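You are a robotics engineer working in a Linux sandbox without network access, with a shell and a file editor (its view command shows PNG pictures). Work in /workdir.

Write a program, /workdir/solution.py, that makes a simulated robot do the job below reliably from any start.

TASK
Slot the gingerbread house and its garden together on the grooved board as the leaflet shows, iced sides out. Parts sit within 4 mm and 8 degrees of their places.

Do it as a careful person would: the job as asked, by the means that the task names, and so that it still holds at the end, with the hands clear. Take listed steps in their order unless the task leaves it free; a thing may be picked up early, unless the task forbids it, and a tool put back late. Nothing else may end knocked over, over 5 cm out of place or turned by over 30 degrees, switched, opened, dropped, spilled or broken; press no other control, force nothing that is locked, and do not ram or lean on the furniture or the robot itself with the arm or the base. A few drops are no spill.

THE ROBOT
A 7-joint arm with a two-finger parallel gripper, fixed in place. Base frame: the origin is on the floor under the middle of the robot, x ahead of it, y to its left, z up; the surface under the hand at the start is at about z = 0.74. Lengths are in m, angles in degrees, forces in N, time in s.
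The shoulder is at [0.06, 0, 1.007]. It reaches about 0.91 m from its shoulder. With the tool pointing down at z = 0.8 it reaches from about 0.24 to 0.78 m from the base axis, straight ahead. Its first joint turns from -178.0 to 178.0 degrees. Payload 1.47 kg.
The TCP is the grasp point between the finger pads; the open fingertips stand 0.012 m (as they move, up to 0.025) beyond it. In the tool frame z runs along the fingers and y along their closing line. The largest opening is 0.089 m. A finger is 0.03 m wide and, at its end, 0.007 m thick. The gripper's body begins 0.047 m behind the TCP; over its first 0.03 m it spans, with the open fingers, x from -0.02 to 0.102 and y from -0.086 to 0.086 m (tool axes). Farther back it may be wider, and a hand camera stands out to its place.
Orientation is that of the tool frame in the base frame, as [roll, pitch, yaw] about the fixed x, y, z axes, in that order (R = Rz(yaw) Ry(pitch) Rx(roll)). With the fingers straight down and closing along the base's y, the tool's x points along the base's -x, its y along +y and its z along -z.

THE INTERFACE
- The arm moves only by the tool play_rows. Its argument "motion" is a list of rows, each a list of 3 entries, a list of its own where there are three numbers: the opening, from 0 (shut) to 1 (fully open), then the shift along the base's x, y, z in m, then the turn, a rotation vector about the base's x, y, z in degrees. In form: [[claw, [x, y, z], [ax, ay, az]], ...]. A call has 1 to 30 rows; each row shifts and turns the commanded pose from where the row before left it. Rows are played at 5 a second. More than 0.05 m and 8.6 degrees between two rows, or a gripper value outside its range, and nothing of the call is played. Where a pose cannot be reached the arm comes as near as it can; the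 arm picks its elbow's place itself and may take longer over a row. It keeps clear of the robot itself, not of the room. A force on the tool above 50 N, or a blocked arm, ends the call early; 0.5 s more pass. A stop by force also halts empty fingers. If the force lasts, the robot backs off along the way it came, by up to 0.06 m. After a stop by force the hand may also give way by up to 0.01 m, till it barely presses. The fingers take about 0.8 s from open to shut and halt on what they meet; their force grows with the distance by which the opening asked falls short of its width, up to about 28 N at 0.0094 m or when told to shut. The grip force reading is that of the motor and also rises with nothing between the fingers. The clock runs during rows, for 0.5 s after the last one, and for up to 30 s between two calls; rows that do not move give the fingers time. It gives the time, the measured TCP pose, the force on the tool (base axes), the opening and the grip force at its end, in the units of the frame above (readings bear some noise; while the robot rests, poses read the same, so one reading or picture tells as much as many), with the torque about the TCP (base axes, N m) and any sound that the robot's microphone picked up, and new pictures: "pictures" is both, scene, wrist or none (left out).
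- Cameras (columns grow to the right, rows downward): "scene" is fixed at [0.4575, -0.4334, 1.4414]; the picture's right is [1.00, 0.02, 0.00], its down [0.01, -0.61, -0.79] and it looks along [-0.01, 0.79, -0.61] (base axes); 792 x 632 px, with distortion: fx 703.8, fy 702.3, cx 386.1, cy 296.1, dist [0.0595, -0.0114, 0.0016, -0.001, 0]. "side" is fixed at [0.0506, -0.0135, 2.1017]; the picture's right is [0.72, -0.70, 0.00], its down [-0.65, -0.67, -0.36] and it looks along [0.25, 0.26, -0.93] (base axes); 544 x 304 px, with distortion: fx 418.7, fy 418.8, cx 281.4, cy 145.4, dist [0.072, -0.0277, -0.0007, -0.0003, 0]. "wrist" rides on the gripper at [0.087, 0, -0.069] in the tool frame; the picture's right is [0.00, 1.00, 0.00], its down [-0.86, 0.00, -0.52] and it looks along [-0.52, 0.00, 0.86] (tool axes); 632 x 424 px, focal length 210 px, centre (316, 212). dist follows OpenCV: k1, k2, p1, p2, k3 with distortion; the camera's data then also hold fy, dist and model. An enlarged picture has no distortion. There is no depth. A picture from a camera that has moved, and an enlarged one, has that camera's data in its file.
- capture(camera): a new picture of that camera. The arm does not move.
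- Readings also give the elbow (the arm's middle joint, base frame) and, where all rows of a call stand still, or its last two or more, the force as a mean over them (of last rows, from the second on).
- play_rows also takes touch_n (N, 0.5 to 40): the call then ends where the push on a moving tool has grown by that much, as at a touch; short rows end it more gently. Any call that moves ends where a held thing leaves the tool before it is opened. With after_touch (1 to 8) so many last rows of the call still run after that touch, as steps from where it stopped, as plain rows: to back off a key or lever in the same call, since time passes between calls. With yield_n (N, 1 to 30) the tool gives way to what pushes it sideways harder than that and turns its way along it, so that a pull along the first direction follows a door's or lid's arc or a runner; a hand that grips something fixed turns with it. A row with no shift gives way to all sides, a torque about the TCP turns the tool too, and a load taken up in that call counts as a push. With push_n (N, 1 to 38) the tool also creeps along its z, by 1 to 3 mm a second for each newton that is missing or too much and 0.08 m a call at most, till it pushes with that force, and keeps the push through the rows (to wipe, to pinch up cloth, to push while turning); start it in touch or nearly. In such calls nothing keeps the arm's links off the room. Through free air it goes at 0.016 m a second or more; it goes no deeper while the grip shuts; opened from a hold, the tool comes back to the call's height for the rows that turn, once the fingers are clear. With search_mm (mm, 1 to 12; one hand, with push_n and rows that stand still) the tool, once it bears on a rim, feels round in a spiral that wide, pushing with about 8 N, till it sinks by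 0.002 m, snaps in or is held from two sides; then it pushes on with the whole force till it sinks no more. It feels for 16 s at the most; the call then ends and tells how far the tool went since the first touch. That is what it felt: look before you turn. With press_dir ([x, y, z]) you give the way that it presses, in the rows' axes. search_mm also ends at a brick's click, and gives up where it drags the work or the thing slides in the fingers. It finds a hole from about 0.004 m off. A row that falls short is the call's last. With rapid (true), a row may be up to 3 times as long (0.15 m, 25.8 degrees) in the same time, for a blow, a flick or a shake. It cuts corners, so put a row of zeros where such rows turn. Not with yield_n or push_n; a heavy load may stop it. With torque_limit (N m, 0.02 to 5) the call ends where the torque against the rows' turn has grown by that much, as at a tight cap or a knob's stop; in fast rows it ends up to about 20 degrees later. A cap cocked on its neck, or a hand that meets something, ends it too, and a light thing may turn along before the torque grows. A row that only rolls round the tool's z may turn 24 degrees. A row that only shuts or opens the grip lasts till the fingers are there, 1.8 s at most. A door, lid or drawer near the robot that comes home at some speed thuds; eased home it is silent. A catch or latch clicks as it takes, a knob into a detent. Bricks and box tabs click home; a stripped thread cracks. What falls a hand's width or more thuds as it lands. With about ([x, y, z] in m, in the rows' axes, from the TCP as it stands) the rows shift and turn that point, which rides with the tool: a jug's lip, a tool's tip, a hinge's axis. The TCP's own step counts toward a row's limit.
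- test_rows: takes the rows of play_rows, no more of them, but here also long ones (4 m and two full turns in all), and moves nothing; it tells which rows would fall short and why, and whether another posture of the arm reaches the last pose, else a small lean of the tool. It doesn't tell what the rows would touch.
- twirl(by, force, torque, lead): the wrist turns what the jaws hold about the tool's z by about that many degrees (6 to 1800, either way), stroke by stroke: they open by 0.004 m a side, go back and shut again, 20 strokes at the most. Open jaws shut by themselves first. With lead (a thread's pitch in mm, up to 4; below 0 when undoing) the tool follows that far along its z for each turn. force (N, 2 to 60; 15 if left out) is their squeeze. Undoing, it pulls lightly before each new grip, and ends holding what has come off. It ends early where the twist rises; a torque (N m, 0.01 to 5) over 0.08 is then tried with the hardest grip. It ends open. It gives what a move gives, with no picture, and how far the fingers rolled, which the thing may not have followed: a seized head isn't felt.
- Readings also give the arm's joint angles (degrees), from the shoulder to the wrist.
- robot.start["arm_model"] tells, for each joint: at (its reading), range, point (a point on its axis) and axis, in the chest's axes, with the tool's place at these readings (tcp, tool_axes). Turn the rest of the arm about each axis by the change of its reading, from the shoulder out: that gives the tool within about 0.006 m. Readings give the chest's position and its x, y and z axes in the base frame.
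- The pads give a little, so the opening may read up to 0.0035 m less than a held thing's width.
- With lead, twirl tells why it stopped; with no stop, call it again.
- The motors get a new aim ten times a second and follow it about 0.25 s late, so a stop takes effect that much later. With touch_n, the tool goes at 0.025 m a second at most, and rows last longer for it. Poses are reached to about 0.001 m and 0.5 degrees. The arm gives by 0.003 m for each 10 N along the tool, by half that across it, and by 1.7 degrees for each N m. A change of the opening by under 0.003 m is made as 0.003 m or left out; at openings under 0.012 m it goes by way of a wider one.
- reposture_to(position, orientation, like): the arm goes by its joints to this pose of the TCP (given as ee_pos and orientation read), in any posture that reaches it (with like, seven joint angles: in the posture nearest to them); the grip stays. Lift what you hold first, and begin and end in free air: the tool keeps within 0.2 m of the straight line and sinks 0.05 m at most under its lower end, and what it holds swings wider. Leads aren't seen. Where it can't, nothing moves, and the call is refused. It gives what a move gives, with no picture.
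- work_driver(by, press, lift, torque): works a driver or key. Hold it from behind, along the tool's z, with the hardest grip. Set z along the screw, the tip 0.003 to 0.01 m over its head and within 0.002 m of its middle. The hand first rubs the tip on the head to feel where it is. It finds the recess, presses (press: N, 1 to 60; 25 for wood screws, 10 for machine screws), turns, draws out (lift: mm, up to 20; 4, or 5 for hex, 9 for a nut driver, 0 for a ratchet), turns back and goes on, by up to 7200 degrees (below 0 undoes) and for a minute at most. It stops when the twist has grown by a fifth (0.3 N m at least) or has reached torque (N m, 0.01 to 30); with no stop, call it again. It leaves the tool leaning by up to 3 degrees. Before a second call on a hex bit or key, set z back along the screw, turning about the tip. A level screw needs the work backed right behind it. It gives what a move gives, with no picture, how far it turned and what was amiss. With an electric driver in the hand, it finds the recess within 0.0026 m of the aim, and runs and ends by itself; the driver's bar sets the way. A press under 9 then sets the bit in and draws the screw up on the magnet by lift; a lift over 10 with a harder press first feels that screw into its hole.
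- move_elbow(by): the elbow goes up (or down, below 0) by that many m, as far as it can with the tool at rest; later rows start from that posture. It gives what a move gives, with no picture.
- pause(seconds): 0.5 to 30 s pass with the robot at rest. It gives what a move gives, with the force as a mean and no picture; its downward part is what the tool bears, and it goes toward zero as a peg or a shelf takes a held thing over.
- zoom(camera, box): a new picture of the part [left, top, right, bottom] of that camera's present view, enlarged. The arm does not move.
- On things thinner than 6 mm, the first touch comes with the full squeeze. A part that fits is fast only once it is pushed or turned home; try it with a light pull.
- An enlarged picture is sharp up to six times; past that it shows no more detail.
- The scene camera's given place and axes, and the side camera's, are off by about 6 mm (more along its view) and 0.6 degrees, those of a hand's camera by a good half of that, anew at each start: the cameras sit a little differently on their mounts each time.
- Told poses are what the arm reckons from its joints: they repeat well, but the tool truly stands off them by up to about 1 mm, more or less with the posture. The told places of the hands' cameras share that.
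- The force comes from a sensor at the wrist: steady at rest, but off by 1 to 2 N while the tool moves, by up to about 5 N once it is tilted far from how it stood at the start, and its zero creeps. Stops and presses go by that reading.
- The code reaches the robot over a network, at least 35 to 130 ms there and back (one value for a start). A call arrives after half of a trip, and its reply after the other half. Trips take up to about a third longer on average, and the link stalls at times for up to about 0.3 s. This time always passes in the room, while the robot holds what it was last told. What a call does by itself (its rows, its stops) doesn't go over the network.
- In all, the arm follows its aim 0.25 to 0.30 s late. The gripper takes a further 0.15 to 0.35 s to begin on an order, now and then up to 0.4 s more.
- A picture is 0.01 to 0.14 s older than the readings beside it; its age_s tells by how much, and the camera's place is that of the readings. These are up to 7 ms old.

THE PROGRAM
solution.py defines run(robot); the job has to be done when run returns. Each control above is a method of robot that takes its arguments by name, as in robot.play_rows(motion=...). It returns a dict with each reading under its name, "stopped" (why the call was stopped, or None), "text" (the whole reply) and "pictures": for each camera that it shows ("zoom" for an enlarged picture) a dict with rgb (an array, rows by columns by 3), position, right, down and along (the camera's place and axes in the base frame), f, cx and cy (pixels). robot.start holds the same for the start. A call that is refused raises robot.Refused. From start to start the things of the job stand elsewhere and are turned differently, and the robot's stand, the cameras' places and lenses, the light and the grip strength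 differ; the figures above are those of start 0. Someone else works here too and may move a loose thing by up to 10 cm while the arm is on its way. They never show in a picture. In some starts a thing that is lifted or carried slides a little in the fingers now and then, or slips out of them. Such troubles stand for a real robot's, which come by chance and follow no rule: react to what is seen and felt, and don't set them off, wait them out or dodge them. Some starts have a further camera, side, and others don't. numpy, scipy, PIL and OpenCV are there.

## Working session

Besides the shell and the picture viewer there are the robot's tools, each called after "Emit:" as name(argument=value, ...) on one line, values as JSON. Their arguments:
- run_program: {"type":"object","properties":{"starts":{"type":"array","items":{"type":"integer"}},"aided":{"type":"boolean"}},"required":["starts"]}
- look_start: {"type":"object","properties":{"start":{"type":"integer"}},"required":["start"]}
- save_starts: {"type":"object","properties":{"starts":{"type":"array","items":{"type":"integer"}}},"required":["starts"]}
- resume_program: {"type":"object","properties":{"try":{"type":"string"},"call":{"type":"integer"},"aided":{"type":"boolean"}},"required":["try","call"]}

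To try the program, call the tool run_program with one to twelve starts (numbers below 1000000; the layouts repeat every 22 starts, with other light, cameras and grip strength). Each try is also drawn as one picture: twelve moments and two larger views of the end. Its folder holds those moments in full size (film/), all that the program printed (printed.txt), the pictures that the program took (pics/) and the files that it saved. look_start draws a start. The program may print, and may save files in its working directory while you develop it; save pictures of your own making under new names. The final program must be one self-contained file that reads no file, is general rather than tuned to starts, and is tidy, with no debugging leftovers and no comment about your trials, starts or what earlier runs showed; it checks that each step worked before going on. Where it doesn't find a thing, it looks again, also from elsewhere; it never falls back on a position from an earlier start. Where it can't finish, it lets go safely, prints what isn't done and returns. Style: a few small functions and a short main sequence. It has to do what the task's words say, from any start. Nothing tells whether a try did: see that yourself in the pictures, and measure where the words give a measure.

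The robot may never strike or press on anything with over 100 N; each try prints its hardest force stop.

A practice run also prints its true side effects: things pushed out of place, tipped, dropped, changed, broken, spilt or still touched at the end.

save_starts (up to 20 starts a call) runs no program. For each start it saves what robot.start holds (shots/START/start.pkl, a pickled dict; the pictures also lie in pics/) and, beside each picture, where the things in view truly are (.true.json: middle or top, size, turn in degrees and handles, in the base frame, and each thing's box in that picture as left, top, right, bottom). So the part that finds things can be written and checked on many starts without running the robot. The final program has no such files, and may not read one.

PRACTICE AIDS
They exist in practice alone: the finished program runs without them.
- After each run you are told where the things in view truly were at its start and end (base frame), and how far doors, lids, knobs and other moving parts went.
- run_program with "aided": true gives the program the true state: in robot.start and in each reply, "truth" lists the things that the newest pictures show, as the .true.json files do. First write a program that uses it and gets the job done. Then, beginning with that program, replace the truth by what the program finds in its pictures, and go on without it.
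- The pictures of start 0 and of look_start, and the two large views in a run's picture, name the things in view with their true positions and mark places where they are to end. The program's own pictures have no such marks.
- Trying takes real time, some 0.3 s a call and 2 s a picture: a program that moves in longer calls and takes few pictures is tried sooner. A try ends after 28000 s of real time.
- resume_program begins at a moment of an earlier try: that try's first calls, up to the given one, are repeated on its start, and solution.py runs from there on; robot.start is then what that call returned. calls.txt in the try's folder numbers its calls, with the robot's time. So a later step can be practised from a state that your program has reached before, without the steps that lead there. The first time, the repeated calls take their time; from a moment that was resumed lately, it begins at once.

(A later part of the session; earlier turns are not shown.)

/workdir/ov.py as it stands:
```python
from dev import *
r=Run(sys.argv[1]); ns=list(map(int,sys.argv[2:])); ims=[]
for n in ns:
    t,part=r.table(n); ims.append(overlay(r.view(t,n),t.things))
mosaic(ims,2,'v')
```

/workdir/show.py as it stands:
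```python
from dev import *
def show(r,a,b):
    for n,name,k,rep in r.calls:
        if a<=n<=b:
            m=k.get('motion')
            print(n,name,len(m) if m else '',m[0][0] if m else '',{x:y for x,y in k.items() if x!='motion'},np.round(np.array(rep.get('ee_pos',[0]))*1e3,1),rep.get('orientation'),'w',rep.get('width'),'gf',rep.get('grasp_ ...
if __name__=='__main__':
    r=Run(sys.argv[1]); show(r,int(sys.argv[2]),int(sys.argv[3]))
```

Emit:
run_program(starts=[30,46,51,52,54,49], aided=true)

```text
start 30: the program ran to its end; ended at 788 s after 343 calls; force stops 5, the hardest at 73 N; side effects: gb roof on the floor; gb front was dropped, not set down; gb wall was dropped, not set down; gb roof was dropped, not set down; picture: runs/037_start30/film.png
truly, at the start (base frame, m): grooved board middle [0.459, -0.229, 0.749], turned 76.0 degrees; gingerbread fence middle [0.309, 0.104, 0.767], turned -84.0 degrees; gingerbread dog middle [0.365, 0.108, 0.778], turned -84.0 degrees; gingerbread wall middle [0.42, 0.115, 0.787], turned -84.0 degrees; gingerbread roof middle [0.476, 0.121, 0.79], turned -84.0 degrees; gingerbread door gable middle [0.532, 0.127, 0.815], turned -84.0 degrees; gingerbread fence middle [0.331, -0.574, 0.767], turned -78.0 degrees; gingerbread short tree middle [0.382, -0.562, 0.781], turned -78.0 degrees; gingerbread tall tree middle [0.434, -0.551, 0.797], turned -78.0 degrees; gingerbread wall middle [0.486, -0.54, 0.787], turned -78.0 degrees; gingerbread roof middle [0.538, -0.528, 0.79], turned -78.0 degrees; gingerbread window gable middle [0.59, -0.517, 0.815], turned -78.0 degrees; gingerbread chimney middle [0.642, 0.102, 0.762], turned 101.0 degrees; cooling rack middle [0.42, 0.115, 0.75],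 turned -84.0 degrees; leaflet middle [0.809, -0.185, 0.873], turned -98.0 degrees
truly, at the end (base frame, m): grooved board middle [0.459, -0.229, 0.749], turned 76.0 degrees; gingerbread fence middle [0.309, 0.104, 0.767], turned -84.0 degrees; gingerbread dog middle [0.365, 0.108, 0.778], turned -84.0 degrees; gingerbread wall middle [0.415, -0.308, 0.789], turned -14.0 degrees; gingerbread roof middle [0.142, 0.279, 0.003], turned -114.0 degrees; gingerbread door gable middle [0.466, -0.277, 0.817], turned 76.0 degrees; gingerbread fence middle [0.331, -0.574, 0.767], turned -78.0 degrees; gingerbread short tree middle [0.382, -0.562, 0.781], turned -78.0 degrees; gingerbread tall tree middle [0.434, -0.551, 0.797], turned -78.0 degrees; gingerbread wall middle [0.436, -0.226, 0.789], turned 166.0 degrees; gingerbread roof middle [0.538, -0.528, 0.79], turned -78.0 degrees; gingerbread window gable middle [0.384, -0.258, 0.817], turned -104.0 degrees; gingerbread chimney middle [0.642, 0.102, 0.762], turned 101.0 degrees
Looking for the door gable: let fall.
Looking for the wall: let fall.
Looking for the roof: let fall.
Looking for the roof: its place could not be measured.
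Stopped: the roof was not found again. Not in place: roof, roof, chimney, short tree, tall tree, fence, fence, dog.

start 46: the program ran to its end; ended at 1160 s after 373 calls; force stops 0; side effects: none; picture: runs/037_start46/film.png
truly, at the start (base frame, m): grooved board middle [0.483, 0.265, 0.749], turned 46.0 degrees; gingerbread fence middle [0.268, 0.375, 0.767], turned -28.0 degrees; gingerbread dog middle [0.296, 0.424, 0.778], turned -28.0 degrees; gingerbread wall middle [0.322, 0.474, 0.787], turned -28.0 degrees; gingerbread roof middle [0.349, 0.524, 0.79], turned -28.0 degrees; gingerbread door gable middle [0.376, 0.573, 0.815], turned -28.0 degrees; gingerbread fence middle [0.636, -0.035, 0.767], turned -24.0 degrees; gingerbread short tree middle [0.658, 0.013, 0.781], turned -24.0 degrees; gingerbread tall tree middle [0.68, 0.061, 0.797], turned -24.0 degrees; gingerbread wall middle [0.702, 0.109, 0.787], turned -24.0 degrees; gingerbread roof middle [0.724, 0.158, 0.79], turned -24.0 degrees; gingerbread window gable middle [0.746, 0.206, 0.815], turned -24.0 degrees; gingerbread chimney middle [0.07, 0.47, 0.762], turned 17.0 degrees; cooling rack middle [0.691, 0.085, 0.75], turned -24.0 degrees
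truly, at the end (base frame, m): grooved board middle [0.483, 0.265, 0.749], turned 46.0 degrees; gingerbread fence middle [0.268, 0.376, 0.767], turned -29.0 degrees; gingerbread dog middle [0.296, 0.424, 0.778], turned -29.0 degrees; gingerbread wall middle [0.322, 0.474, 0.787], turned -29.0 degrees; gingerbread roof middle [0.349, 0.524, 0.79], turned -29.0 degrees; gingerbread door gable middle [0.426, 0.378, 0.761], turned 33.0 degrees; gingerbread fence middle [0.636, -0.035, 0.767], turned -24.0 degrees; gingerbread short tree middle [0.658, 0.013, 0.781], turned -24.0 degrees; gingerbread tall tree middle [0.68, 0.061, 0.797], turned -24.0 degrees; gingerbread wall middle [0.702, 0.109, 0.787], turned -24.0 degrees; gingerbread roof middle [0.724, 0.158, 0.79], turned -24.0 degrees; gingerbread window gable middle [0.435, 0.261, 0.763], turned -134.0 degrees; gingerbread chimney middle [0.07, 0.47, 0.762], turned 17.0 degrees; cooling rack middle [0.322, 0.474, 0.75], turned -29.0 degrees
Looking for the door gable: let fall.
Stopped: the window gable would not stay at its place. Not in place: window gable, door gable, wall, wall, roof, roof, chimney, short tree, tall tree, fence, fence, dog.

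start 51: the program ran to its end; ended at 938 s after 408 calls; force stops 0; side effects: none; picture: runs/037_start51/film.png
truly, at the start (base frame, m): grooved board middle [0.517, 0.13, 0.749], turned 51.0 degrees; gingerbread fence middle [0.399, 0.398, 0.767], turned -71.0 degrees; gingerbread dog middle [0.453, 0.416, 0.778], turned -71.0 degrees; gingerbread wall middle [0.505, 0.435, 0.787], turned -71.0 degrees; gingerbread roof middle [0.558, 0.454, 0.79], turned -71.0 degrees; gingerbread door gable middle [0.611, 0.473, 0.815], turned -71.0 degrees; gingerbread fence middle [0.477, -0.197, 0.767], turned -88.0 degrees; gingerbread short tree middle [0.53, -0.195, 0.781], turned -88.0 degrees; gingerbread tall tree middle [0.582, -0.193, 0.797], turned -88.0 degrees; gingerbread wall middle [0.635, -0.192, 0.787], turned -88.0 degrees; gingerbread roof middle [0.688, -0.19, 0.79], turned -88.0 degrees; gingerbread window gable middle [0.741, -0.189, 0.815], turned -88.0 degrees; gingerbread chimney middle [0.407, 0.595, 0.762], turned 150.0 degrees; cooling rack middle [0.505, 0.435, 0.75], turned -71.0 degrees
truly, at the end (base frame, m): grooved board middle [0.517, 0.13, 0.749], turned 51.0 degrees; gingerbread fence middle [0.399, 0.398, 0.767], turned -71.0 degrees; gingerbread dog middle [0.453, 0.416, 0.778], turned -71.0 degrees; gingerbread wall middle [0.494, 0.144, 0.789], turned 141.0 degrees; gingerbread roof middle [0.558, 0.454, 0.79], turned -71.0 degrees; gingerbread door gable middle [0.502, 0.085, 0.817], turned 51.0 degrees; gingerbread fence middle [0.476, -0.197, 0.767], turned -88.0 degrees; gingerbread short tree middle [0.529, -0.195, 0.781], turned -88.0 degrees; gingerbread tall tree middle [0.582, -0.194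, 0.797], turned -88.0 degrees; gingerbread wall middle [0.442, 0.079, 0.789], turned -38.0 degrees; gingerbread roof middle [0.755, -0.188, 0.817], turned 2.0 degrees; gingerbread window gable middle [0.436, 0.138, 0.817], turned -129.0 degrees; gingerbread chimney middle [0.407, 0.595, 0.762], turned 150.0 degrees; cooling rack middle [0.608, -0.193, 0.75], turned -88.0 degrees
Looking for the roof: let fall.
Looking for the roof: there was no way to take it.
Looking for the roof: there was no way to take it.
Looking for the roof: there was no way to take it.
Looking for the roof: there was no way to take it.
Looking for the roof: there was no way to take it.
Looking for the roof: there was no way to take it.
Looking for the roof: there was no way to take it.
Looking for the roof: there was no way to take it.
Looking for the roof: there was no way to take it.
Looking for the roof: there was no way to take it.
Looking for the roof: there was no way to take it.
Looking for the roof: there was no way to take it.
Stopped: the roof would not stay at its place. Not in place: roof, roof, chimney, short tree, tall tree, fence, fence, dog.

start 52: the program ran to its end; ended at 1760 s after 744 calls; force stops 0; side effects: none; picture: runs/037_start52/film.png
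truly, at the start (base frame, m): grooved board middle [0.459, -0.229, 0.749], turned 76.0 degrees; gingerbread fence middle [0.309, 0.104, 0.767], turned -84.0 degrees; gingerbread dog middle [0.365, 0.108, 0.778], turned -84.0 degrees; gingerbread wall middle [0.42, 0.115, 0.787], turned -84.0 degrees; gingerbread roof middle [0.476, 0.121, 0.79], turned -84.0 degrees; gingerbread door gable middle [0.532, 0.127, 0.815], turned -84.0 degrees; gingerbread fence middle [0.331, -0.574, 0.767], turned -78.0 degrees; gingerbread short tree middle [0.382, -0.562, 0.781], turned -78.0 degrees; gingerbread tall tree middle [0.434, -0.551, 0.797], turned -78.0 degrees; gingerbread wall middle [0.486, -0.54, 0.787], turned -78.0 degrees; gingerbread roof middle [0.538, -0.528, 0.79], turned -78.0 degrees; gingerbread window gable middle [0.59, -0.517, 0.815], turned -78.0 degrees; gingerbread chimney middle [0.642, 0.102, 0.762], turned 101.0 degrees; cooling rack middle [0.42, 0.115, 0.75], turned -84.0 degrees; leaflet middle [0.809, -0.185, 0.873], turned -98.0 degrees
truly, at the end (base frame, m): grooved board middle [0.459, -0.229, 0.749], turned 76.0 degrees; gingerbread fence middle [0.511, -0.351, 0.769], turned 77.0 degrees; gingerbread dog middle [0.533, -0.142, 0.78], turned 77.0 degrees; gingerbread wall middle [0.415, -0.308, 0.789], turned -14.0 degrees; gingerbread roof middle [0.419, -0.301, 0.855], turned -13.0 degrees; gingerbread door gable middle [0.468, -0.278, 0.818], turned 76.0 degrees; gingerbread fence middle [0.541, -0.234, 0.769], turned -104.0 degrees; gingerbread short tree middle [0.44, -0.124, 0.783], turned 76.0 degrees; gingerbread tall tree middle [0.441, -0.123, 0.799], turned 166.0 degrees; gingerbread wall middle [0.435, -0.227, 0.789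], turned 166.0 degrees; gingerbread roof middle [0.434, -0.235, 0.855], turned 167.0 degrees; gingerbread window gable middle [0.384, -0.258, 0.817], turned -104.0 degrees; gingerbread chimney middle [0.401, -0.262, 0.901], turned 77.0 degrees; cooling rack middle [0.42, 0.115, 0.75], turned -84.0 degrees
Looking for the door gable: let fall.
Looking for the wall: let fall.
Looking for the roof: let fall.
Looking for the short tree: let fall.
Looking for the tall tree: let fall.
Looking for the dog: let fall.

start 54: the program ran to its end; ended at 1029 s after 440 calls; force stops 0; side effects: none; picture: runs/037_start54/film.png
truly, at the start (base frame, m): grooved board middle [0.481, 0.418, 0.749], turned -53.0 degrees; gingerbread fence middle [0.117, 0.453, 0.767], turned -44.0 degrees; gingerbread dog middle [0.157, 0.492, 0.778], turned -44.0 degrees; gingerbread wall middle [0.196, 0.533, 0.787], turned -44.0 degrees; gingerbread roof middle [0.235, 0.573, 0.79], turned -44.0 degrees; gingerbread door gable middle [0.275, 0.613, 0.815], turned -44.0 degrees; gingerbread fence middle [0.599, 0.045, 0.767], turned -24.0 degrees; gingerbread short tree middle [0.621, 0.093, 0.781], turned -24.0 degrees; gingerbread tall tree middle [0.642, 0.142, 0.797], turned -24.0 degrees; gingerbread wall middle [0.663, 0.191, 0.787], turned -24.0 degrees; gingerbread roof middle [0.684, 0.239, 0.79], turned -24.0 degrees; gingerbread window gable middle [0.706, 0.288, 0.815], turned -24.0 degrees; gingerbread chimney middle [0.353, 0.674, 0.762], turned -15.0 degrees; cooling rack middle [0.652, 0.166, 0.75], turned -24.0 degrees
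truly, at the end (base frame, m): grooved board middle [0.481, 0.418, 0.749], turned -53.0 degrees; gingerbread fence middle [0.355, 0.454, 0.769], turned -53.0 degrees; gingerbread dog middle [0.501, 0.307, 0.78], turned -53.0 degrees; gingerbread wall middle [0.45, 0.503, 0.789], turned -143.0 degrees; gingerbread roof middle [0.456, 0.498, 0.855], turned -143.0 degrees; gingerbread door gable middle [0.441, 0.444, 0.817], turned -53.0 degrees; gingerbread fence middle [0.427, 0.358, 0.769], turned -53.0 degrees; gingerbread short tree middle [0.577, 0.367, 0.783], turned 127.0 degrees; gingerbread tall tree middle [0.577, 0.367, 0.799], turned 37.0 degrees; gingerbread wall middle [0.501, 0.436, 0.789], turned 37.0 degrees; gingerbread roof middle [0.496, 0.443, 0.855], turned 37.0 degrees; gingerbread window gable middle [0.509, 0.495, 0.817], turned 127.0 degrees; gingerbread chimney middle [0.496, 0.485, 0.902], turned -53.0 degrees; cooling rack middle [0.196, 0.533, 0.75], turned -44.0 degrees; cooling rack middle [0.653, 0.166, 0.75], turned -24.0 degrees
Looking for the short tree: let fall.
Looking for the fence: let fall.

start 49: the program ran to its end; ended at 388 s after 164 calls; force stops 0; side effects: none; picture: runs/037_start49/film.png
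truly, at the start (base frame, m): grooved board middle [0.469, 0.28, 0.749], turned 72.0 degrees; gingerbread fence middle [0.15, 0.355, 0.767], turned -48.0 degrees; gingerbread dog middle [0.192, 0.392, 0.778], turned -48.0 degrees; gingerbread wall middle [0.233, 0.431, 0.787], turned -48.0 degrees; gingerbread roof middle [0.275, 0.469, 0.79], turned -48.0 degrees; gingerbread door gable middle [0.316, 0.507, 0.815], turned -48.0 degrees; gingerbread fence middle [0.63, -0.028, 0.767], turned -56.0 degrees; gingerbread short tree middle [0.674, 0.001, 0.781], turned -56.0 degrees; gingerbread tall tree middle [0.718, 0.031, 0.797], turned -56.0 degrees; gingerbread wall middle [0.762, 0.06, 0.787], turned -56.0 degrees; gingerbread roof middle [0.806, 0.09, 0.79], turned -56.0 degrees; gingerbread window gable middle [0.85, 0.119, 0.815], turned -56.0 degrees; gingerbread chimney middle [0.375, 0.611, 0.762], turned 46.0 degrees; cooling rack middle [0.74, 0.046, 0.75], turned -56.0 degrees
truly, at the end (base frame, m): grooved board middle [0.469, 0.28, 0.749], turned 72.0 degrees; gingerbread fence middle [0.15, 0.355, 0.767], turned -48.0 degrees; gingerbread dog middle [0.192, 0.392, 0.778], turned -48.0 degrees; gingerbread wall middle [0.233, 0.431, 0.787], turned -48.0 degrees; gingerbread roof middle [0.275, 0.469, 0.79], turned -48.0 degrees; gingerbread door gable middle [0.639, 0.416, 0.782], turned 120.0 degrees; gingerbread fence middle [0.63, -0.028, 0.767], turned -56.0 degrees; gingerbread short tree middle [0.674, 0.001, 0.781], turned -56.0 degrees; gingerbread tall tree middle [0.718, 0.031, 0.797], turned -56.0 degrees; gingerbread wall middle [0.762, 0.06, 0.787], turned -56.0 degrees; gingerbread roof middle [0.806, 0.09, 0.79], turned -56.0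 degrees; gingerbread window gable middle [0.375, 0.264, 0.816], turned -108.0 degrees; gingerbread chimney middle [0.375, 0.611, 0.762], turned 46.0 degrees; cooling rack middle [0.233, 0.431, 0.75], turned -48.0 degrees
Looking for the window gable: let fall.
Looking for the door gable: let fall.
Stopped: the window gable was not found again. Not in place: window gable, door gable, wall, wall, roof, roof, chimney, short tree, tall tree, fence, fence, dog.
```

```bash
cd /workdir && python3 lg.py 037_start30 | cut -c1-900
```

```text
037_start30 5 parts
== door gable #44 
  plan F0 > board 0 depth 12 | held #50 w 5.6/7 | LET FALL at [498 -103 974] | iced -0.011 | 
  id #71 door gable True 0.85 [504 -73 807] [504 -72 740] normal [0.09 1.00 0.00] [-0.4 -0.4 -0.8] yaw -1 tilt 0 | review #71 2 
  plan F0 > board 0 depth 12 | held #77 w 5.6/7 | touch #82 [-0.5 -0.5 0.5 -0.1 0.1 0.0] | m #92 0.86 [0.4 -0.1 2.1] yaw -0 tilt 0 | in place True
== wall #92 
  plan F0 > board 0 depth 100 | held #98 w 5.6/7 |  ! 100 None ['heard: thud'] | LET FALL at [417 -153 985] | iced 0.746 | 
  id #119 wall True 0.98 [442 -80 760] [415 -106 769] normal [-0.07 -0.24 -0.97] [-0.1 1 -0.8] yaw -0 tilt 102 | review #119 2 
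  plan E40 > rack 40 depth 12 | reach #125 True [0.7 0.5 1.3] | held #127 w 73.6/78 | m #130 0.59 [4.2 -1.1 -0.7] yaw -1 tilt 90 | no touch #134 [-2.7 0.6 -0.3 -0.1 -0.1 -0.2] | m #144 0.25 [-1.2 9.8 -1.1] yaw -0 tilt 90 | iced -0.217 | 
  id #160 wall True 0.89 [606 -515 811] [614 -553 812] normal [0.94 0.22 -0.26] [-0.9 -0.4 -0.1] yaw -0 tilt 90 | review #160 3 | in place False [234.8 -155.5 23.9 -58.1 -71.4 -37.6] 
  plan F33 > rack 60 depth 12 | held #166 w 5.6/7 | touch #171 [-0.4 0.3 -0.7 -0 0.1 0.1] | in place False [15.6 452.7 -3.9 -4 2.8 -70.3] 
  plan F5 > board 0 depth 100 | held #187 w 5.6/7 | m #189 0.84 [0.3 0.3 2.2] yaw -0 tilt 0 | no touch #194 [0.3 -0.5 -1.6 0.1 -0.1 -0.1] | m #204 0.95 [-0 0.2 2.4] yaw -0 tilt 0 | in place True
== roof #227 
  plan F0 > board 14 depth 10 | held #233 w 5.6/7 | LET FALL at [478 -118 968] | iced -0.171 | 
  id #254 roof True 0.99 [461 -107 762] [424 -130 761] normal [0.01 -0.01 1.00] [0.3 1.1 -0.1] yaw -180 tilt 90 | review #254 4 | m #262 0.95 [-0.8 0.2 2.1] yaw -0 tilt 0 
  plan E34 > rack 50 depth 12 | reach #268 True [-1 0.2 1.5] | held #270 w 79.9/85 | m #273 0.21 [2.6 8.9 -0.7] yaw 180 tilt 90 | m #273 0.21 [2.6 8.9 -0.7] yaw 180 tilt 90 | recognise rack False [420.9 116.2 748.0] | recognise rack True [420.7 115.3 748.0] | m #282 0.18 [2.4 9.5 -0.7] yaw 179 tilt 90 | m #282 0.18 [2.4 9.5 -0.7] yaw 179 tilt 90 | recognise rack False [420.7 115.3 748.0] | recognise rack True [421.1 115.1 748.0] | m #291 0.17 [3.3 9.7 -0.9] yaw 179 tilt 90 | m #291 0.17 [3.3 9.7 -0.9] yaw 179 tilt 90 | recognise rack False [421.1 115.1 748.0] | recognise rack True [420.8 115 748.0] | m #300 0.15 [3.2 10.1 -0.1] yaw 179 tilt 90 | m #300 0.15 [3.2 10.1 -0.1] yaw 179 tilt 90 | recognise rack False [420.8 115 748.0] | recognise rack True [420.8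 115.3 748.0] |  ! 309 None ['heard: thud, thud'] |  ! 313 stopped in row 6: the force on the tool passed its limit at 58 N (the read
   plain offsets 0(0.95) 1(0.96)
```

```bash
cd /workdir && sed -n '/measure n=300/,$p' runs/037_start30/dev.log | cut -c1-200 | tail -22; python3 show.py 037_start30 306 320 | sed 's/ \[[^]]*\]$//' | cut -c1-190; python3 ov.py 037_start30 272 273
```

```text
  measure n=300 rack 0.15 true-est [3.2 10.1 -0.1] yaw 179 tilt 90
  measure n=300 rack 0.15 true-est [3.2 10.1 -0.1] yaw 179 tilt 90
  recognise rack False [420.8 115.0 748.0]
  recognise rack True [420.8 115.3 748.0]
   ! 309 None ['heard: thud, thud'] t 735.4
   ! 313 stopped in row 6: the force on the tool passed its limit at 58 N (the readings are from af [] t 743.1
   ! 315 stopped in row 4: the force on the tool passed its limit at 73 N (the readings are from af [] t 744.4
   ! 317 stopped in row 5: the force on the tool passed its limit at 68 N (the readings are from af [] t 745.9
   ! 319 stopped in row 4: the force on the tool passed its limit at 70 N (the readings are from af [] t 747.8
   ! 327 stopped in row 26: the force on the tool passed its limit at 52 N (the readings are from a [] t 766.5
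  measure n=334 roof 0.06 true-est [-38.6 -729.6 57.2] yaw 4 tilt 90
  measure n=342 roof 0.08 true-est [172.3 -89.5 -181.6] yaw -64 tilt 0
306 capture   {'camera': 'wrist'} [0.] None w None gf None F None None None
307 play_rows 30 0.85 {'touch_n': 4} [211.6 293.2 899.5] [-179.9, -28.1, 62.4] w 0.0799 gf 14.3 F [0.4, 0.4, -1.0] None
308 play_rows 30 0.85 {'touch_n': 4} [211.5 293.9 757.1] [179.6, -28.3, 62.7] w 0.0799 gf 14.3 F [0.3, 0.5, -0.9] stopped in row 30: the force on the tool changed b
309 play_rows 3 1.0 {} [211.6 293.9 757. ] [179.8, -27.9, 62.6] w 0.0888 gf 0.1 F [0.2, 0.6, -0.3] None
310 play_rows 8 1.0 {} [211.8 293.1 816.7] [-179.9, -28.0, 62.5] w 0.0888 gf 0.0 F [0.2, 0.6, -0.3] None
311 play_rows 14 0.34 {} [ 85.9 329.1 975.4] [180.0, -5.8, 85.5] w 0.03 gf 0.1 F [0.1, -0.3, 0.1] None
312 capture   {'camera': 'wrist'} [0.] None w None gf None F None None None
313 play_rows 9 0.34 {} [131.6 321.  974.5] [174.1, -5.4, 82.7] w 0.03 gf 0.0 F [-2.0, 1.2, -0.8] stopped in row 6: the force on the tool passed its
314 capture   {'camera': 'wrist'} [0.] None w None gf None F None None None
315 play_rows 12 0.34 {} [137.1 318.9 974.4] [170.3, -4.9, 85.7] w 0.03 gf 0.0 F [-0.5, -0.2, 0.2] stopped in row 4: the force on the tool passed its
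316 capture   {'camera': 'wrist'} [0.] None w None gf None F None None None
317 play_rows 10 0.34 {} [140.6 317.7 974.3] [169.3, -5.2, 85.5] w 0.03 gf 0.1 F [0.4, 0.0, -0.3] stopped in row 5: the force on the tool passed its
318 capture   {'camera': 'wrist'} [0.] None w None gf None F None None None
319 play_rows 18 0.34 {} [163.9 308.2 975.1] [165.0, -6.9, 85.4] w 0.03 gf 0.0 F [2.5, -0.7, -1.1] stopped in row 4: the force on the tool passed its
320 capture   {'camera': 'wrist'} [0.] None w None gf None F None None None
```

View /workdir/pics/v.png

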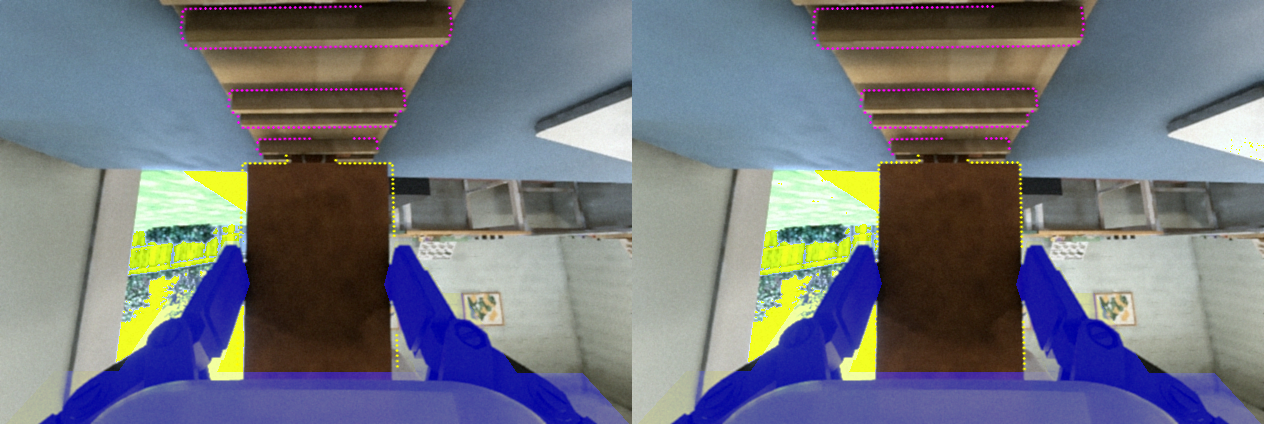

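```bash
cd /workdir && python3 lg.py 037_start46 037_start49 | cut -c1-480; python3 lg.py 037_start51 | cut -c1-400 | head -12
```

```text
037_start46 3 parts
== door gable #37 
  plan F0 > board 0 depth 12 | held #43 w 6.0/7 |  ! 45 None ['heard: thud'] | LET FALL at [430 352 1019] | iced -0.155 | 
  id #64 door gable True 0.94 [413 348 766] [397 410 747] normal [-0.00 0.26 0.97] [-0.5 -0.2 0.1] yaw 0 tilt 77 | review #64 5 | m #72 0.13 [0 63.3 -55.2] yaw 0 tilt 90 | iced 0.234 | 
  id #88 window gable True 0.98 [449 235 761] [401 282 761] normal [0.00 -0.00 -1.00] [-0.3 -0.5 -0.2] yaw 0 tilt 90
== window gable #88 | no plan | drag tilt 0 [-10 17 0] | iced -0.244 | 
  id #108 window gable True 0.94 [440 252 764] [393 301 763] normal [-0.03 -0.03 -1.00] [-0.5 0 -0.2] yaw 0 tilt 90 | review #108 1 | in place False [-6.1 44.5 -54.2 -89.9 -0.5 -3.7] | no plan | drag tilt 0 [-13 15 0] | iced 0.234 | 
  id #136 window gable True 0.94 [435 259 764] [389 308 762] normal [-0.03 -0.04 -1.00] [-0.7 -0.1 0.4] yaw 0 tilt 90 | review #136 2 | in place False [-7.4 36.8 -54.3 -89.6 -0.1 -4.3] | no plan | drag tilt 0 [-17 10 0] | iced -0.244 | 
  id #156 window gable True 0.95 [435 259 764] [389 308 763] normal [-0.03 -0.03 -1.00] [-0.6 0.1 0.1] yaw -0 tilt 90 | review #156 3 | in place False [-7.4 37.1 -54.1 -89.8 0 -4.1] | no plan | drag tilt 0 [-19 7 0] | iced -0.223 | 
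  id #176 window gable True 0.94 [432 258 764] [384 305 763] normal [-0.03 -0.04 -1.00] [-1 -0 -0.2] yaw 0 tilt 90 | review #176 2 | in place False [-4.9 35.3 -54.2 -89.7 -2.1 -2.1] | no plan | drag tilt 0 [-10 17 0] | iced -0.236 | 
  id #204 window gable True 0.94 [433 258 764] [384 306 763] normal [-0.03 -0.03 -1.00] [-0.6 0.2 -0.1] yaw 0 tilt 90 | review #204 3 | in place False [-5.4 35.2 -54 -89.9 -2 -2.0] | no plan | drag tilt 0 [-13 15 0] | iced -0.227 | 
  id #224 window gable True 0.93 [433 258 764] [384 306 763] normal [-0.03 -0.04 -1.00] [-0.8 0.3 -0.1] yaw 0 tilt 90 | review #224 3 | in place False [-5.1 35.1 -53.9 -89.6 -2.1 -2.2] | no plan | drag tilt 0 [-10 17 0] | iced -0.228 | 
  id #244 window gable True 0.93 [433 258 764] [384 306 763] normal [-0.03 -0.04 -1.00] [-0.7 0.2 -0.1] yaw 0 tilt 90 | review #244 3 | in place False [-5.2 35.2 -54 -89.7 -2 -2.0] | no plan | drag tilt 0 [-7 19 0] | iced 0.228 | 
  id #264 window gable True 0.94 [434 259 764] [385 306 763] normal [-0.03 -0.03 -1.00] [-1.1 0 -0.1] yaw 0 tilt 90 | review #264 3 | in place False [-6.3 35.2 -54.1 -89.9 -2.1 -2.0] | no plan | drag tilt 0 [-7 19 0] | iced -0.232 | 
  id #284 window gable True 0.94 [434 259 764] [386 307 763] normal [-0.03 -0.04 -1.00] [-0.3 0.2 -0.2] yaw 0 tilt 90 | review #284 3 | in place False [-7.1 35.3 -54 -89.8 -2.2 -2.0] | no plan | drag tilt 0 [-3 20 0] | iced -0.232 | 
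  id #304 window gable True 0.95 [435 260 764] [386 308 763] normal [-0.03 -0.04 -1.00] [-0.5 -0.1 -0.2] yaw 0 tilt 90 | review #304 3 | in place False [-8.3 35.3 -54.3 -89.9 -2.2 -2.0] | no plan | drag tilt 0 [-7 19 0] | iced -0.237 | 
  id #324 window gable True 0.96 [435 261 764] [387 308 763] normal [-0.03 -0.03 -1.00] [0.1 -0.4 -0.3] yaw 0 tilt 90 | review #324 3 | in place False [-8.8 35.4 -54.6 -90 -2 -1.9] | no plan | drag tilt 0 [-15 13 0] | iced -0.232 | 
  id #352 window gable True 0.93 [435 261 764] [387 308 763] normal [-0.03 -0.03 -1.00] [-0.1 0.1 -0.1] yaw 0 tilt 90 | review #352 3 | in place False [-8.7 35.3 -54.1 -89.9 -2 -2.0] | no plan | drag tilt 0 [-15 13 0] | iced -0.232 | 
  id #372 window gable True 0.93 [435 261 764] [387 308 762] normal [-0.03 -0.04 -1.00] [-0.1 -0.2 -0.2] yaw 0 tilt 90 
   plain offsets 0(0.93)
037_start49 2 parts
== window gable #21 
  plan F41 > board 40 depth 12 | held #27 w 5.9/7 |  ! 29 None ['heard: thud'] | LET FALL at [612 189 990] | iced -0.155 | 
  id #48 window gable True 0.95 [597 234 757] [661 253 746] normal [0.18 0.00 0.98] [0.3 -1.9 0.5] yaw -0 tilt 82 | review #48 3 
  plan E40 > board 40 depth 12 | reach #54 True [-0.9 0.3 0.2] | held #56 w 71.6/75.6 | touch #62 [-1.1 -0 1.5 -0.2 0.3 -0.1] | in place True
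== door gable #72 
  plan F0 > board 0 depth 12 | held #78 w 5.6/7 | LET FALL at [429 307 1020] | iced -0.001 | 
  id #99 door gable True 0.92 [375 264 814] [392 258 751] normal [0.92 -0.30 0.26] [-226.4 188.3 -84.6] yaw -132 tilt 126 | review #99 1 | m #107 0.16 [-0.4 -17.2 -1.3] yaw -0 tilt 15 | 
  id #131 window gable False 0.25 [660 429 794] [391 258 750] normal [0.95 -0.31 0.00] [-0.4 -17.2 -1.3] yaw -0 tilt 15 | 
  id #139 window gable False 0.40 [625 192 961] [391 258 750] normal [0.95 -0.31 0.00] [-0.4 -17.2 -1.3] yaw -0 tilt 15 | 
  id #147 window gable False 0.32 [665 414 821] [391 258 750] normal [0.95 -0.31 0.00] [-0.4 -17.2 -1.3] yaw -0 tilt 15 | m #155 0.35 [-0.4 -17.2 -1.3] yaw -0 tilt 15 | m #163 0.36 [-0.8 -13.9 -0.9] yaw 1 tilt 15
   plain offsets
037_start51 5 parts
== door gable #36 
  plan F20 > board 20 depth 12 | held #42 w 5.6/7 | m #45 0.94 [-0.3 -0.3 -6.6] yaw 0 tilt 0 | touch x6 last pressed [-0.4 -1.1 9.3 -0.3 0.1 -0.0] | in place True
== roof #128 
  plan F0 > board 14 depth 10 | held #137 w 6.0/7 | LET FALL at [458 52 937] | iced 0.484 | 
  id #158 roof True 0.99 [536 -23 758] [505 -52 761] normal [-0.16 0.11 -0.98] [0.3 0.7 0.3] yaw -0 tilt 92 | review #158 7 
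  plan E41 > rack 55 depth 12 | reach #164 True [1.2 0.3 1.5] | held #166 w 80.3/85 | m #169 0.92 [3 -1.4 0.7] yaw -5 tilt 89 | touch #172 [5.2 -0.5 -0.3 0.1 0.1 0.1] | no touch #175 [-2 2.6 -0.3 -0.1 0 -0.0] | m #185 0.29 [-0.3 8.9 0.8] yaw 0 tilt 90 | iced -0.171 | 
  id #201 roof True 0.99 [754 -188 816] [753 -146 817] normal [0.97 0.03 -0.22] [-0 0.2 -0.4] yaw -180 tilt 90 | review #201 1 | in place False [409.4 12.7 -41.8 61.3 106.4 -11.2] | no plan | iced -0.172 | 
  id #218 roof True 0.86 [755 -188 816] [756 -231 817] normal [0.97 0.04 -0.22] [0 0.3 0.3] yaw 0 tilt 90 | review #218 1 | no plan | iced 0.171 | 
  id #237 roof True 0.86 [754 -189 816] [753 -146 817] normal [0.97 0.03 -0.22] [-0 0.2 -0.4] yaw -180 tilt 90 | review #237 1 | no plan | iced 0.170 | 
  id #254 roof True 0.87 [754 -188 816] [753 -146 817] normal [0.97 0.03 -0.22] [0 0.2 -0.5] yaw 180 tilt 90 | review #254 1 | no plan | iced 0.170 | 
  id #271 roof True 0.87 [755 -188 816] [753 -146 817] normal [0.97 0.03 -0.22] [-0 0.3 -0.4] yaw -180 tilt 90 | review #271 1 | no plan | iced -0.172 | 
```

```bash
cd /workdir && wc -l src/*.py && cat src/a_model.py
```

```text
  214 src/a_model.py
  356 src/b_vision.py
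  232 src/c_arm.py
  233 src/d_table.py
  283 src/e_plan.py
  224 src/f_job.py
 1542 total
"""Builds the gingerbread house and its garden on the grooved board, in the leaflet's order.

Lengths are in mm and angles in degrees; poses are 4 x 4 matrices. A part's frame has its origin
in the middle of its foot, x along it, z up and the iced side toward -y.
"""
import collections
import contextlib
import functools
import heapq
import itertools
import math

import cv2
import numpy as np
from numpy.linalg import inv, norm
from scipy.optimize import least_squares
from scipy.spatial import cKDTree
from scipy.spatial.transform import Rotation


# ---------------------------------------------------------------- geometry

def pose(x=0, y=0, z=0, rx=0, ry=0, rz=0):
    matrix = np.eye(4)
    matrix[:3, :3] = Rotation.from_euler('xyz', [rx, ry, rz], degrees=True).as_matrix()
    matrix[:3, 3] = x, y, z
    return matrix


def moved(matrix, points):
    return np.asarray(points, float) @ matrix[:3, :3].T + matrix[:3, 3]


def shifted(matrix, shift):
    """The pose, or poses, shifted along the base's axes."""
    matrix = matrix.copy()
    matrix[..., :3, 3] += shift
    return matrix


def raised(matrix, height):
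    return shifted(matrix, (0, 0, height))


def turn_between(a, b):
    return Rotation.from_matrix(b[:3, :3] @ a[:3, :3].T).as_rotvec(degrees=True)


def turned(matrix, turn, pivot):
    """The pose turned by a rotation vector about a point of the base frame."""
    spin = np.eye(4)
    spin[:3, :3] = Rotation.from_rotvec(turn, degrees=True).as_matrix()
    spin[:3, 3] = pivot - spin[:3, :3] @ pivot
    return spin @ matrix


def apart(a, b):
    return norm(b[:3, 3] - a[:3, 3]), norm(turn_between(a, b))


def line(a, b, step):
    """Poses from a (left out) to b, at most step mm and 8 degrees apart."""
    shift, turn = b[:3, 3] - a[:3, 3], turn_between(a, b)
    count = max(1, math.ceil(max(norm(shift) / step, norm(turn) / min(8, step))))
    return [shifted(turned(a, turn * t, a[:3, 3]), shift * t) for t in np.arange(1, count + 1) / count]


def prism(outline, low, high, axis=1):
    outline = np.array(outline, float)
    return np.stack([np.insert(outline, axis, low, 1), np.insert(outline, axis, high, 1)])


def box(x0, x1, y0, y1, z0, z1):
    return prism([(x0, y0), (x1, y0), (x1, y1), (x0, y1)], z0, z1, axis=2)


def mirrored(half):
    return half + [(-x, z) for x, z in half[::-1] if x]


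def oblong(x, y):
    return [(-x, y), (-x, -y), (x, -y), (x, y), (-x, y)]


def inside(outline, spacing):
    """A grid of points within a flat outline."""
    outline = np.float32(outline)
    spans = (np.arange(low + spacing / 2, high, spacing) for low, high in zip(outline.min(0), outline.max(0)))
    points = [p for p in itertools.product(*spans) if cv2.pointPolygonTest(outline, np.float32(p), False) > 0]
    return np.reshape(points, (-1, 2))


def skin(solid, spacing):
    """Points spread over the surface of a prism."""
    axis = np.argmax(np.abs(solid[1, 0] - solid[0, 0]))
    flat, (low, high) = np.delete(solid[0], axis, 1), solid[:, 0, axis]
    rim = np.vstack([np.linspace(a, b, int(norm(b - a) // spacing) + 1, endpoint=False)
                     for a, b in zip(flat, np.roll(flat, -1, 0))])
    levels = np.linspace(low, high, max(2, round((high - low) / spacing)))
    return np.vstack([*prism(inside(flat, spacing), low, high, axis), *(np.insert(rim, axis, v, 1) for v in levels)])


# ---------------------------------------------------------------- the kit

THICK = 7
OUTLINES = {
    'gable': mirrored([(62, 0), (62, 56.5), (76.7, 76), (70.6, 82.2), (62, 73.5), (48.3, 87), (46.2, 84.5),
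                       (46.2, 40), (37.8, 40), (37.8, 97.4), (0, 135)]),
    'wall': mirrored([(37.8, 0), (37.8, 41), (46.2, 41), (46.2, 0), (65, 0), (65, 78)]),
    'roof': mirrored([(70, 0), (70, 85)]),
    'short tree': mirrored([(33, 0), (33, 10), (22, 34), (26, 34), (15, 66), (6.2, 66), (4.2, 63), (4.2, 33)]),
    'tall tree': mirrored([(0, 34), (4.2, 34), (4.2, 0), (33, 0), (33, 10), (22, 34), (26, 34), (15, 66), (18, 66),
                           (0, 98)]),
    'fence': mirrored([(32, 0), (32, 30), (24, 38), (16, 30), (8, 38), (0, 30)]),
    'dog': [(-28, 0), (28, 0), (28, 10), (16, 10), (16, 36), (31, 39), (32, 49), (23, 50), (19, 60), (13, 51), (7, 37),
            (-15, 35), (-22, 49), (-28, 46), (-23, 28), (-27, 10)],
    'chimney': mirrored([(0, 14), (14, 0), (18, 0), (18, 42)]),
}
ONE_SIDED = ('gable', 'wall', 'roof')                   # the kinds that are iced on one face only
RACKS = ((315, 53.0, ('fence', 'short tree', 'tall tree', 'wall', 'roof', 'window gable')),    # length, pitch, contents
         (275, 56.25, ('fence', 'dog', 'wall', 'roof', 'door gable')))
GROOVES = ((-45, 67, 63, [(-27, 27)]), (-45, -17, 63, [(-27, 27)]),             # x, y, end stops, rails
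           (98, 45, 34, [(-30, -9), (9, 30)]), (100, -50, 29, [(-27, 27)]),
           (-105, -80, 33, [(-27, 27)]), (15, -80, 33, [(-27, 27)]))
HOUSE = pose(-45, 25)
HOOK = (62, 73.5)                       # the notch of a gable in which a roof's lower edge rests
TABLE_Z = 740
FLAT = (3, 3, 0, 0, 0, 2)               # likely errors (x, y, z, rx, ry, rz) of a thing that stands on the table,
RACKED = (0.5, 0.5, 0, 2, 0, 0.5)       # of a part as it came in its rack,
LOOSE = (5, 1.5, 1.5, 3, 2, 1.5)        # and of a part that has been handled


class Thing:
    """Prisms by colour, at a pose that rides with a parent; surround is a line on the bare table round it."""

    def __init__(self, name, solids, local, parent=None, surround=(), spacing=6):
        self.name, self.solids, self.local, self.parent, self.surround = name, solids, local, parent, surround
        self.points = {colour: np.vstack([skin(s, spacing) for s in group]) for colour, group in solids.items()}
        self.cloud = np.vstack([np.zeros((0, 3)), *self.points.values()])
        self.slack, self.grooves = FLAT, []

    @property
    def pose(self):
        return self.local if self.parent is None else self.parent.pose @ self.local

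    def hand_over(self, parent, at):
        self.parent, self.local = parent, at if parent is None else inv(parent.pose) @ at


def make_part(name, local, parent=None):
    kind = 'gable' if 'gable' in name else name
    half = 12 if kind == 'chimney' else THICK / 2
    solids = {'brown': [prism(OUTLINES[kind], -half, half)]}
    if kind == 'chimney':
        solids['icing'] = [box(-17, 17, -11, 11, 42, 43.5)]
    part = Thing(name, solids, local, parent, oblong(30, 24))
    part.kind, part.slack = kind, RACKED if parent else FLAT
    part.middle = np.array([0, 0, np.max(OUTLINES[kind], 0)[1] / 2])
    part.span = 150 + 2 * part.middle[2]            # how much a close picture of it shows
    part.missed = []                    # grips that failed where it now lies
    return part


def flattened(part, at):
    """The pose that a part takes when it comes to lie flat on the table."""
    axes = at[:3, :3].T if part.kind == 'chimney' else at[:3, 1:2].T
    turn = Rotation.align_vectors([(0, 0, 1)], [max((*axes, *-axes), key=lambda axis: axis[2])])[0]
    at = turned(at, turn.as_rotvec(degrees=True), moved(at, part.middle))
    return raised(at, TABLE_Z - moved(at, part.cloud)[:, 2].min())


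def settle(part, holders):
    """Takes a part's measured pose as sure, and the part to rest on the table or a holder where it all but does."""
    part.slack, flat = (*(1.5 - 1.2 * np.abs(part.pose[2, :3])), 0.3, 0.3, 0.3), flattened(part, part.pose)
    if norm(moved(flat - part.pose, part.middle)) < 3 and apart(flat, part.pose)[1] < 8:
        return part.hand_over(None, flat)
    foot = min(moved(part.pose, part.cloud), key=lambda point: point[2])
    below = [holder for holder in holders if (np.abs(moved(inv(holder.pose), foot)) < holder.cloud.max(0))[:2].all()]
    for level in [holder.pose[2, 3] for holder in below] + [TABLE_Z]:
        if -6 < foot[2] - level < 3:
            return part.hand_over(part.parent, raised(part.pose, level - foot[2]))


def rail(side, gap, width, height):
    return np.array([(gap, 0), (gap + width, 0), (gap + width, height), (gap + 2, height), (gap, height - 2.6)]) * (side, 1)


def make_board():
    rails = []
    for (x, y, stop, spans), side in itertools.product(GROOVES, (1, -1)):
        rails += [prism(rail(side, 4, 4, 8.8) + (y, 0), x + a, x + b, axis=0) for a, b in spans]
        rails.append(prism(rail(side, stop, 4, 7) + (x, 0), y - 6, y + 6))
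    plate = mirrored([(145, -100), (150, -95), (150, 95), (145, 100)])
    solids = {'green': rails, 'white': [prism(plate, -8, 0, axis=2)]}
    board = Thing('board', solids, pose(z=TABLE_Z + 10), surround=oblong(162, 112), spacing=10)
    board.grooves = [(pose(x, y), stop) for x, y, stop, _ in GROOVES]
    return board


def make_rack(length, pitch, names):
    places = pitch * (np.arange(len(names)) - (len(names) - 1) / 2)
    rails = [prism(rail(side, 4.5, 5, 12) + (y, 0), -50, 50, axis=0) for y in places for side in (1, -1)]
    solids = {'wood': [box(-55, 55, -length / 2, length / 2, -7, 0), *rails]}
    rack = Thing('rack', solids, pose(z=TABLE_Z + 8), surround=oblong(80, length / 2 + 12), spacing=10)
    rack.grooves = [(pose(y=y), 100) for y in places]
    return [rack] + [make_part(name, pose(y=y), rack) for y, name in zip(places, names)]


def make_leaflet():
    sheet = prism([(0, 0), (2, 0), (143, 265), (141, 265)], -210, 210, axis=0)
    surround = [(-230, 30), (-230, -15), (0, -15), (230, -15), (230, 30)]
    return Thing('leaflet', {'white': [sheet]}, pose(z=TABLE_Z), surround=surround, spacing=15)
```

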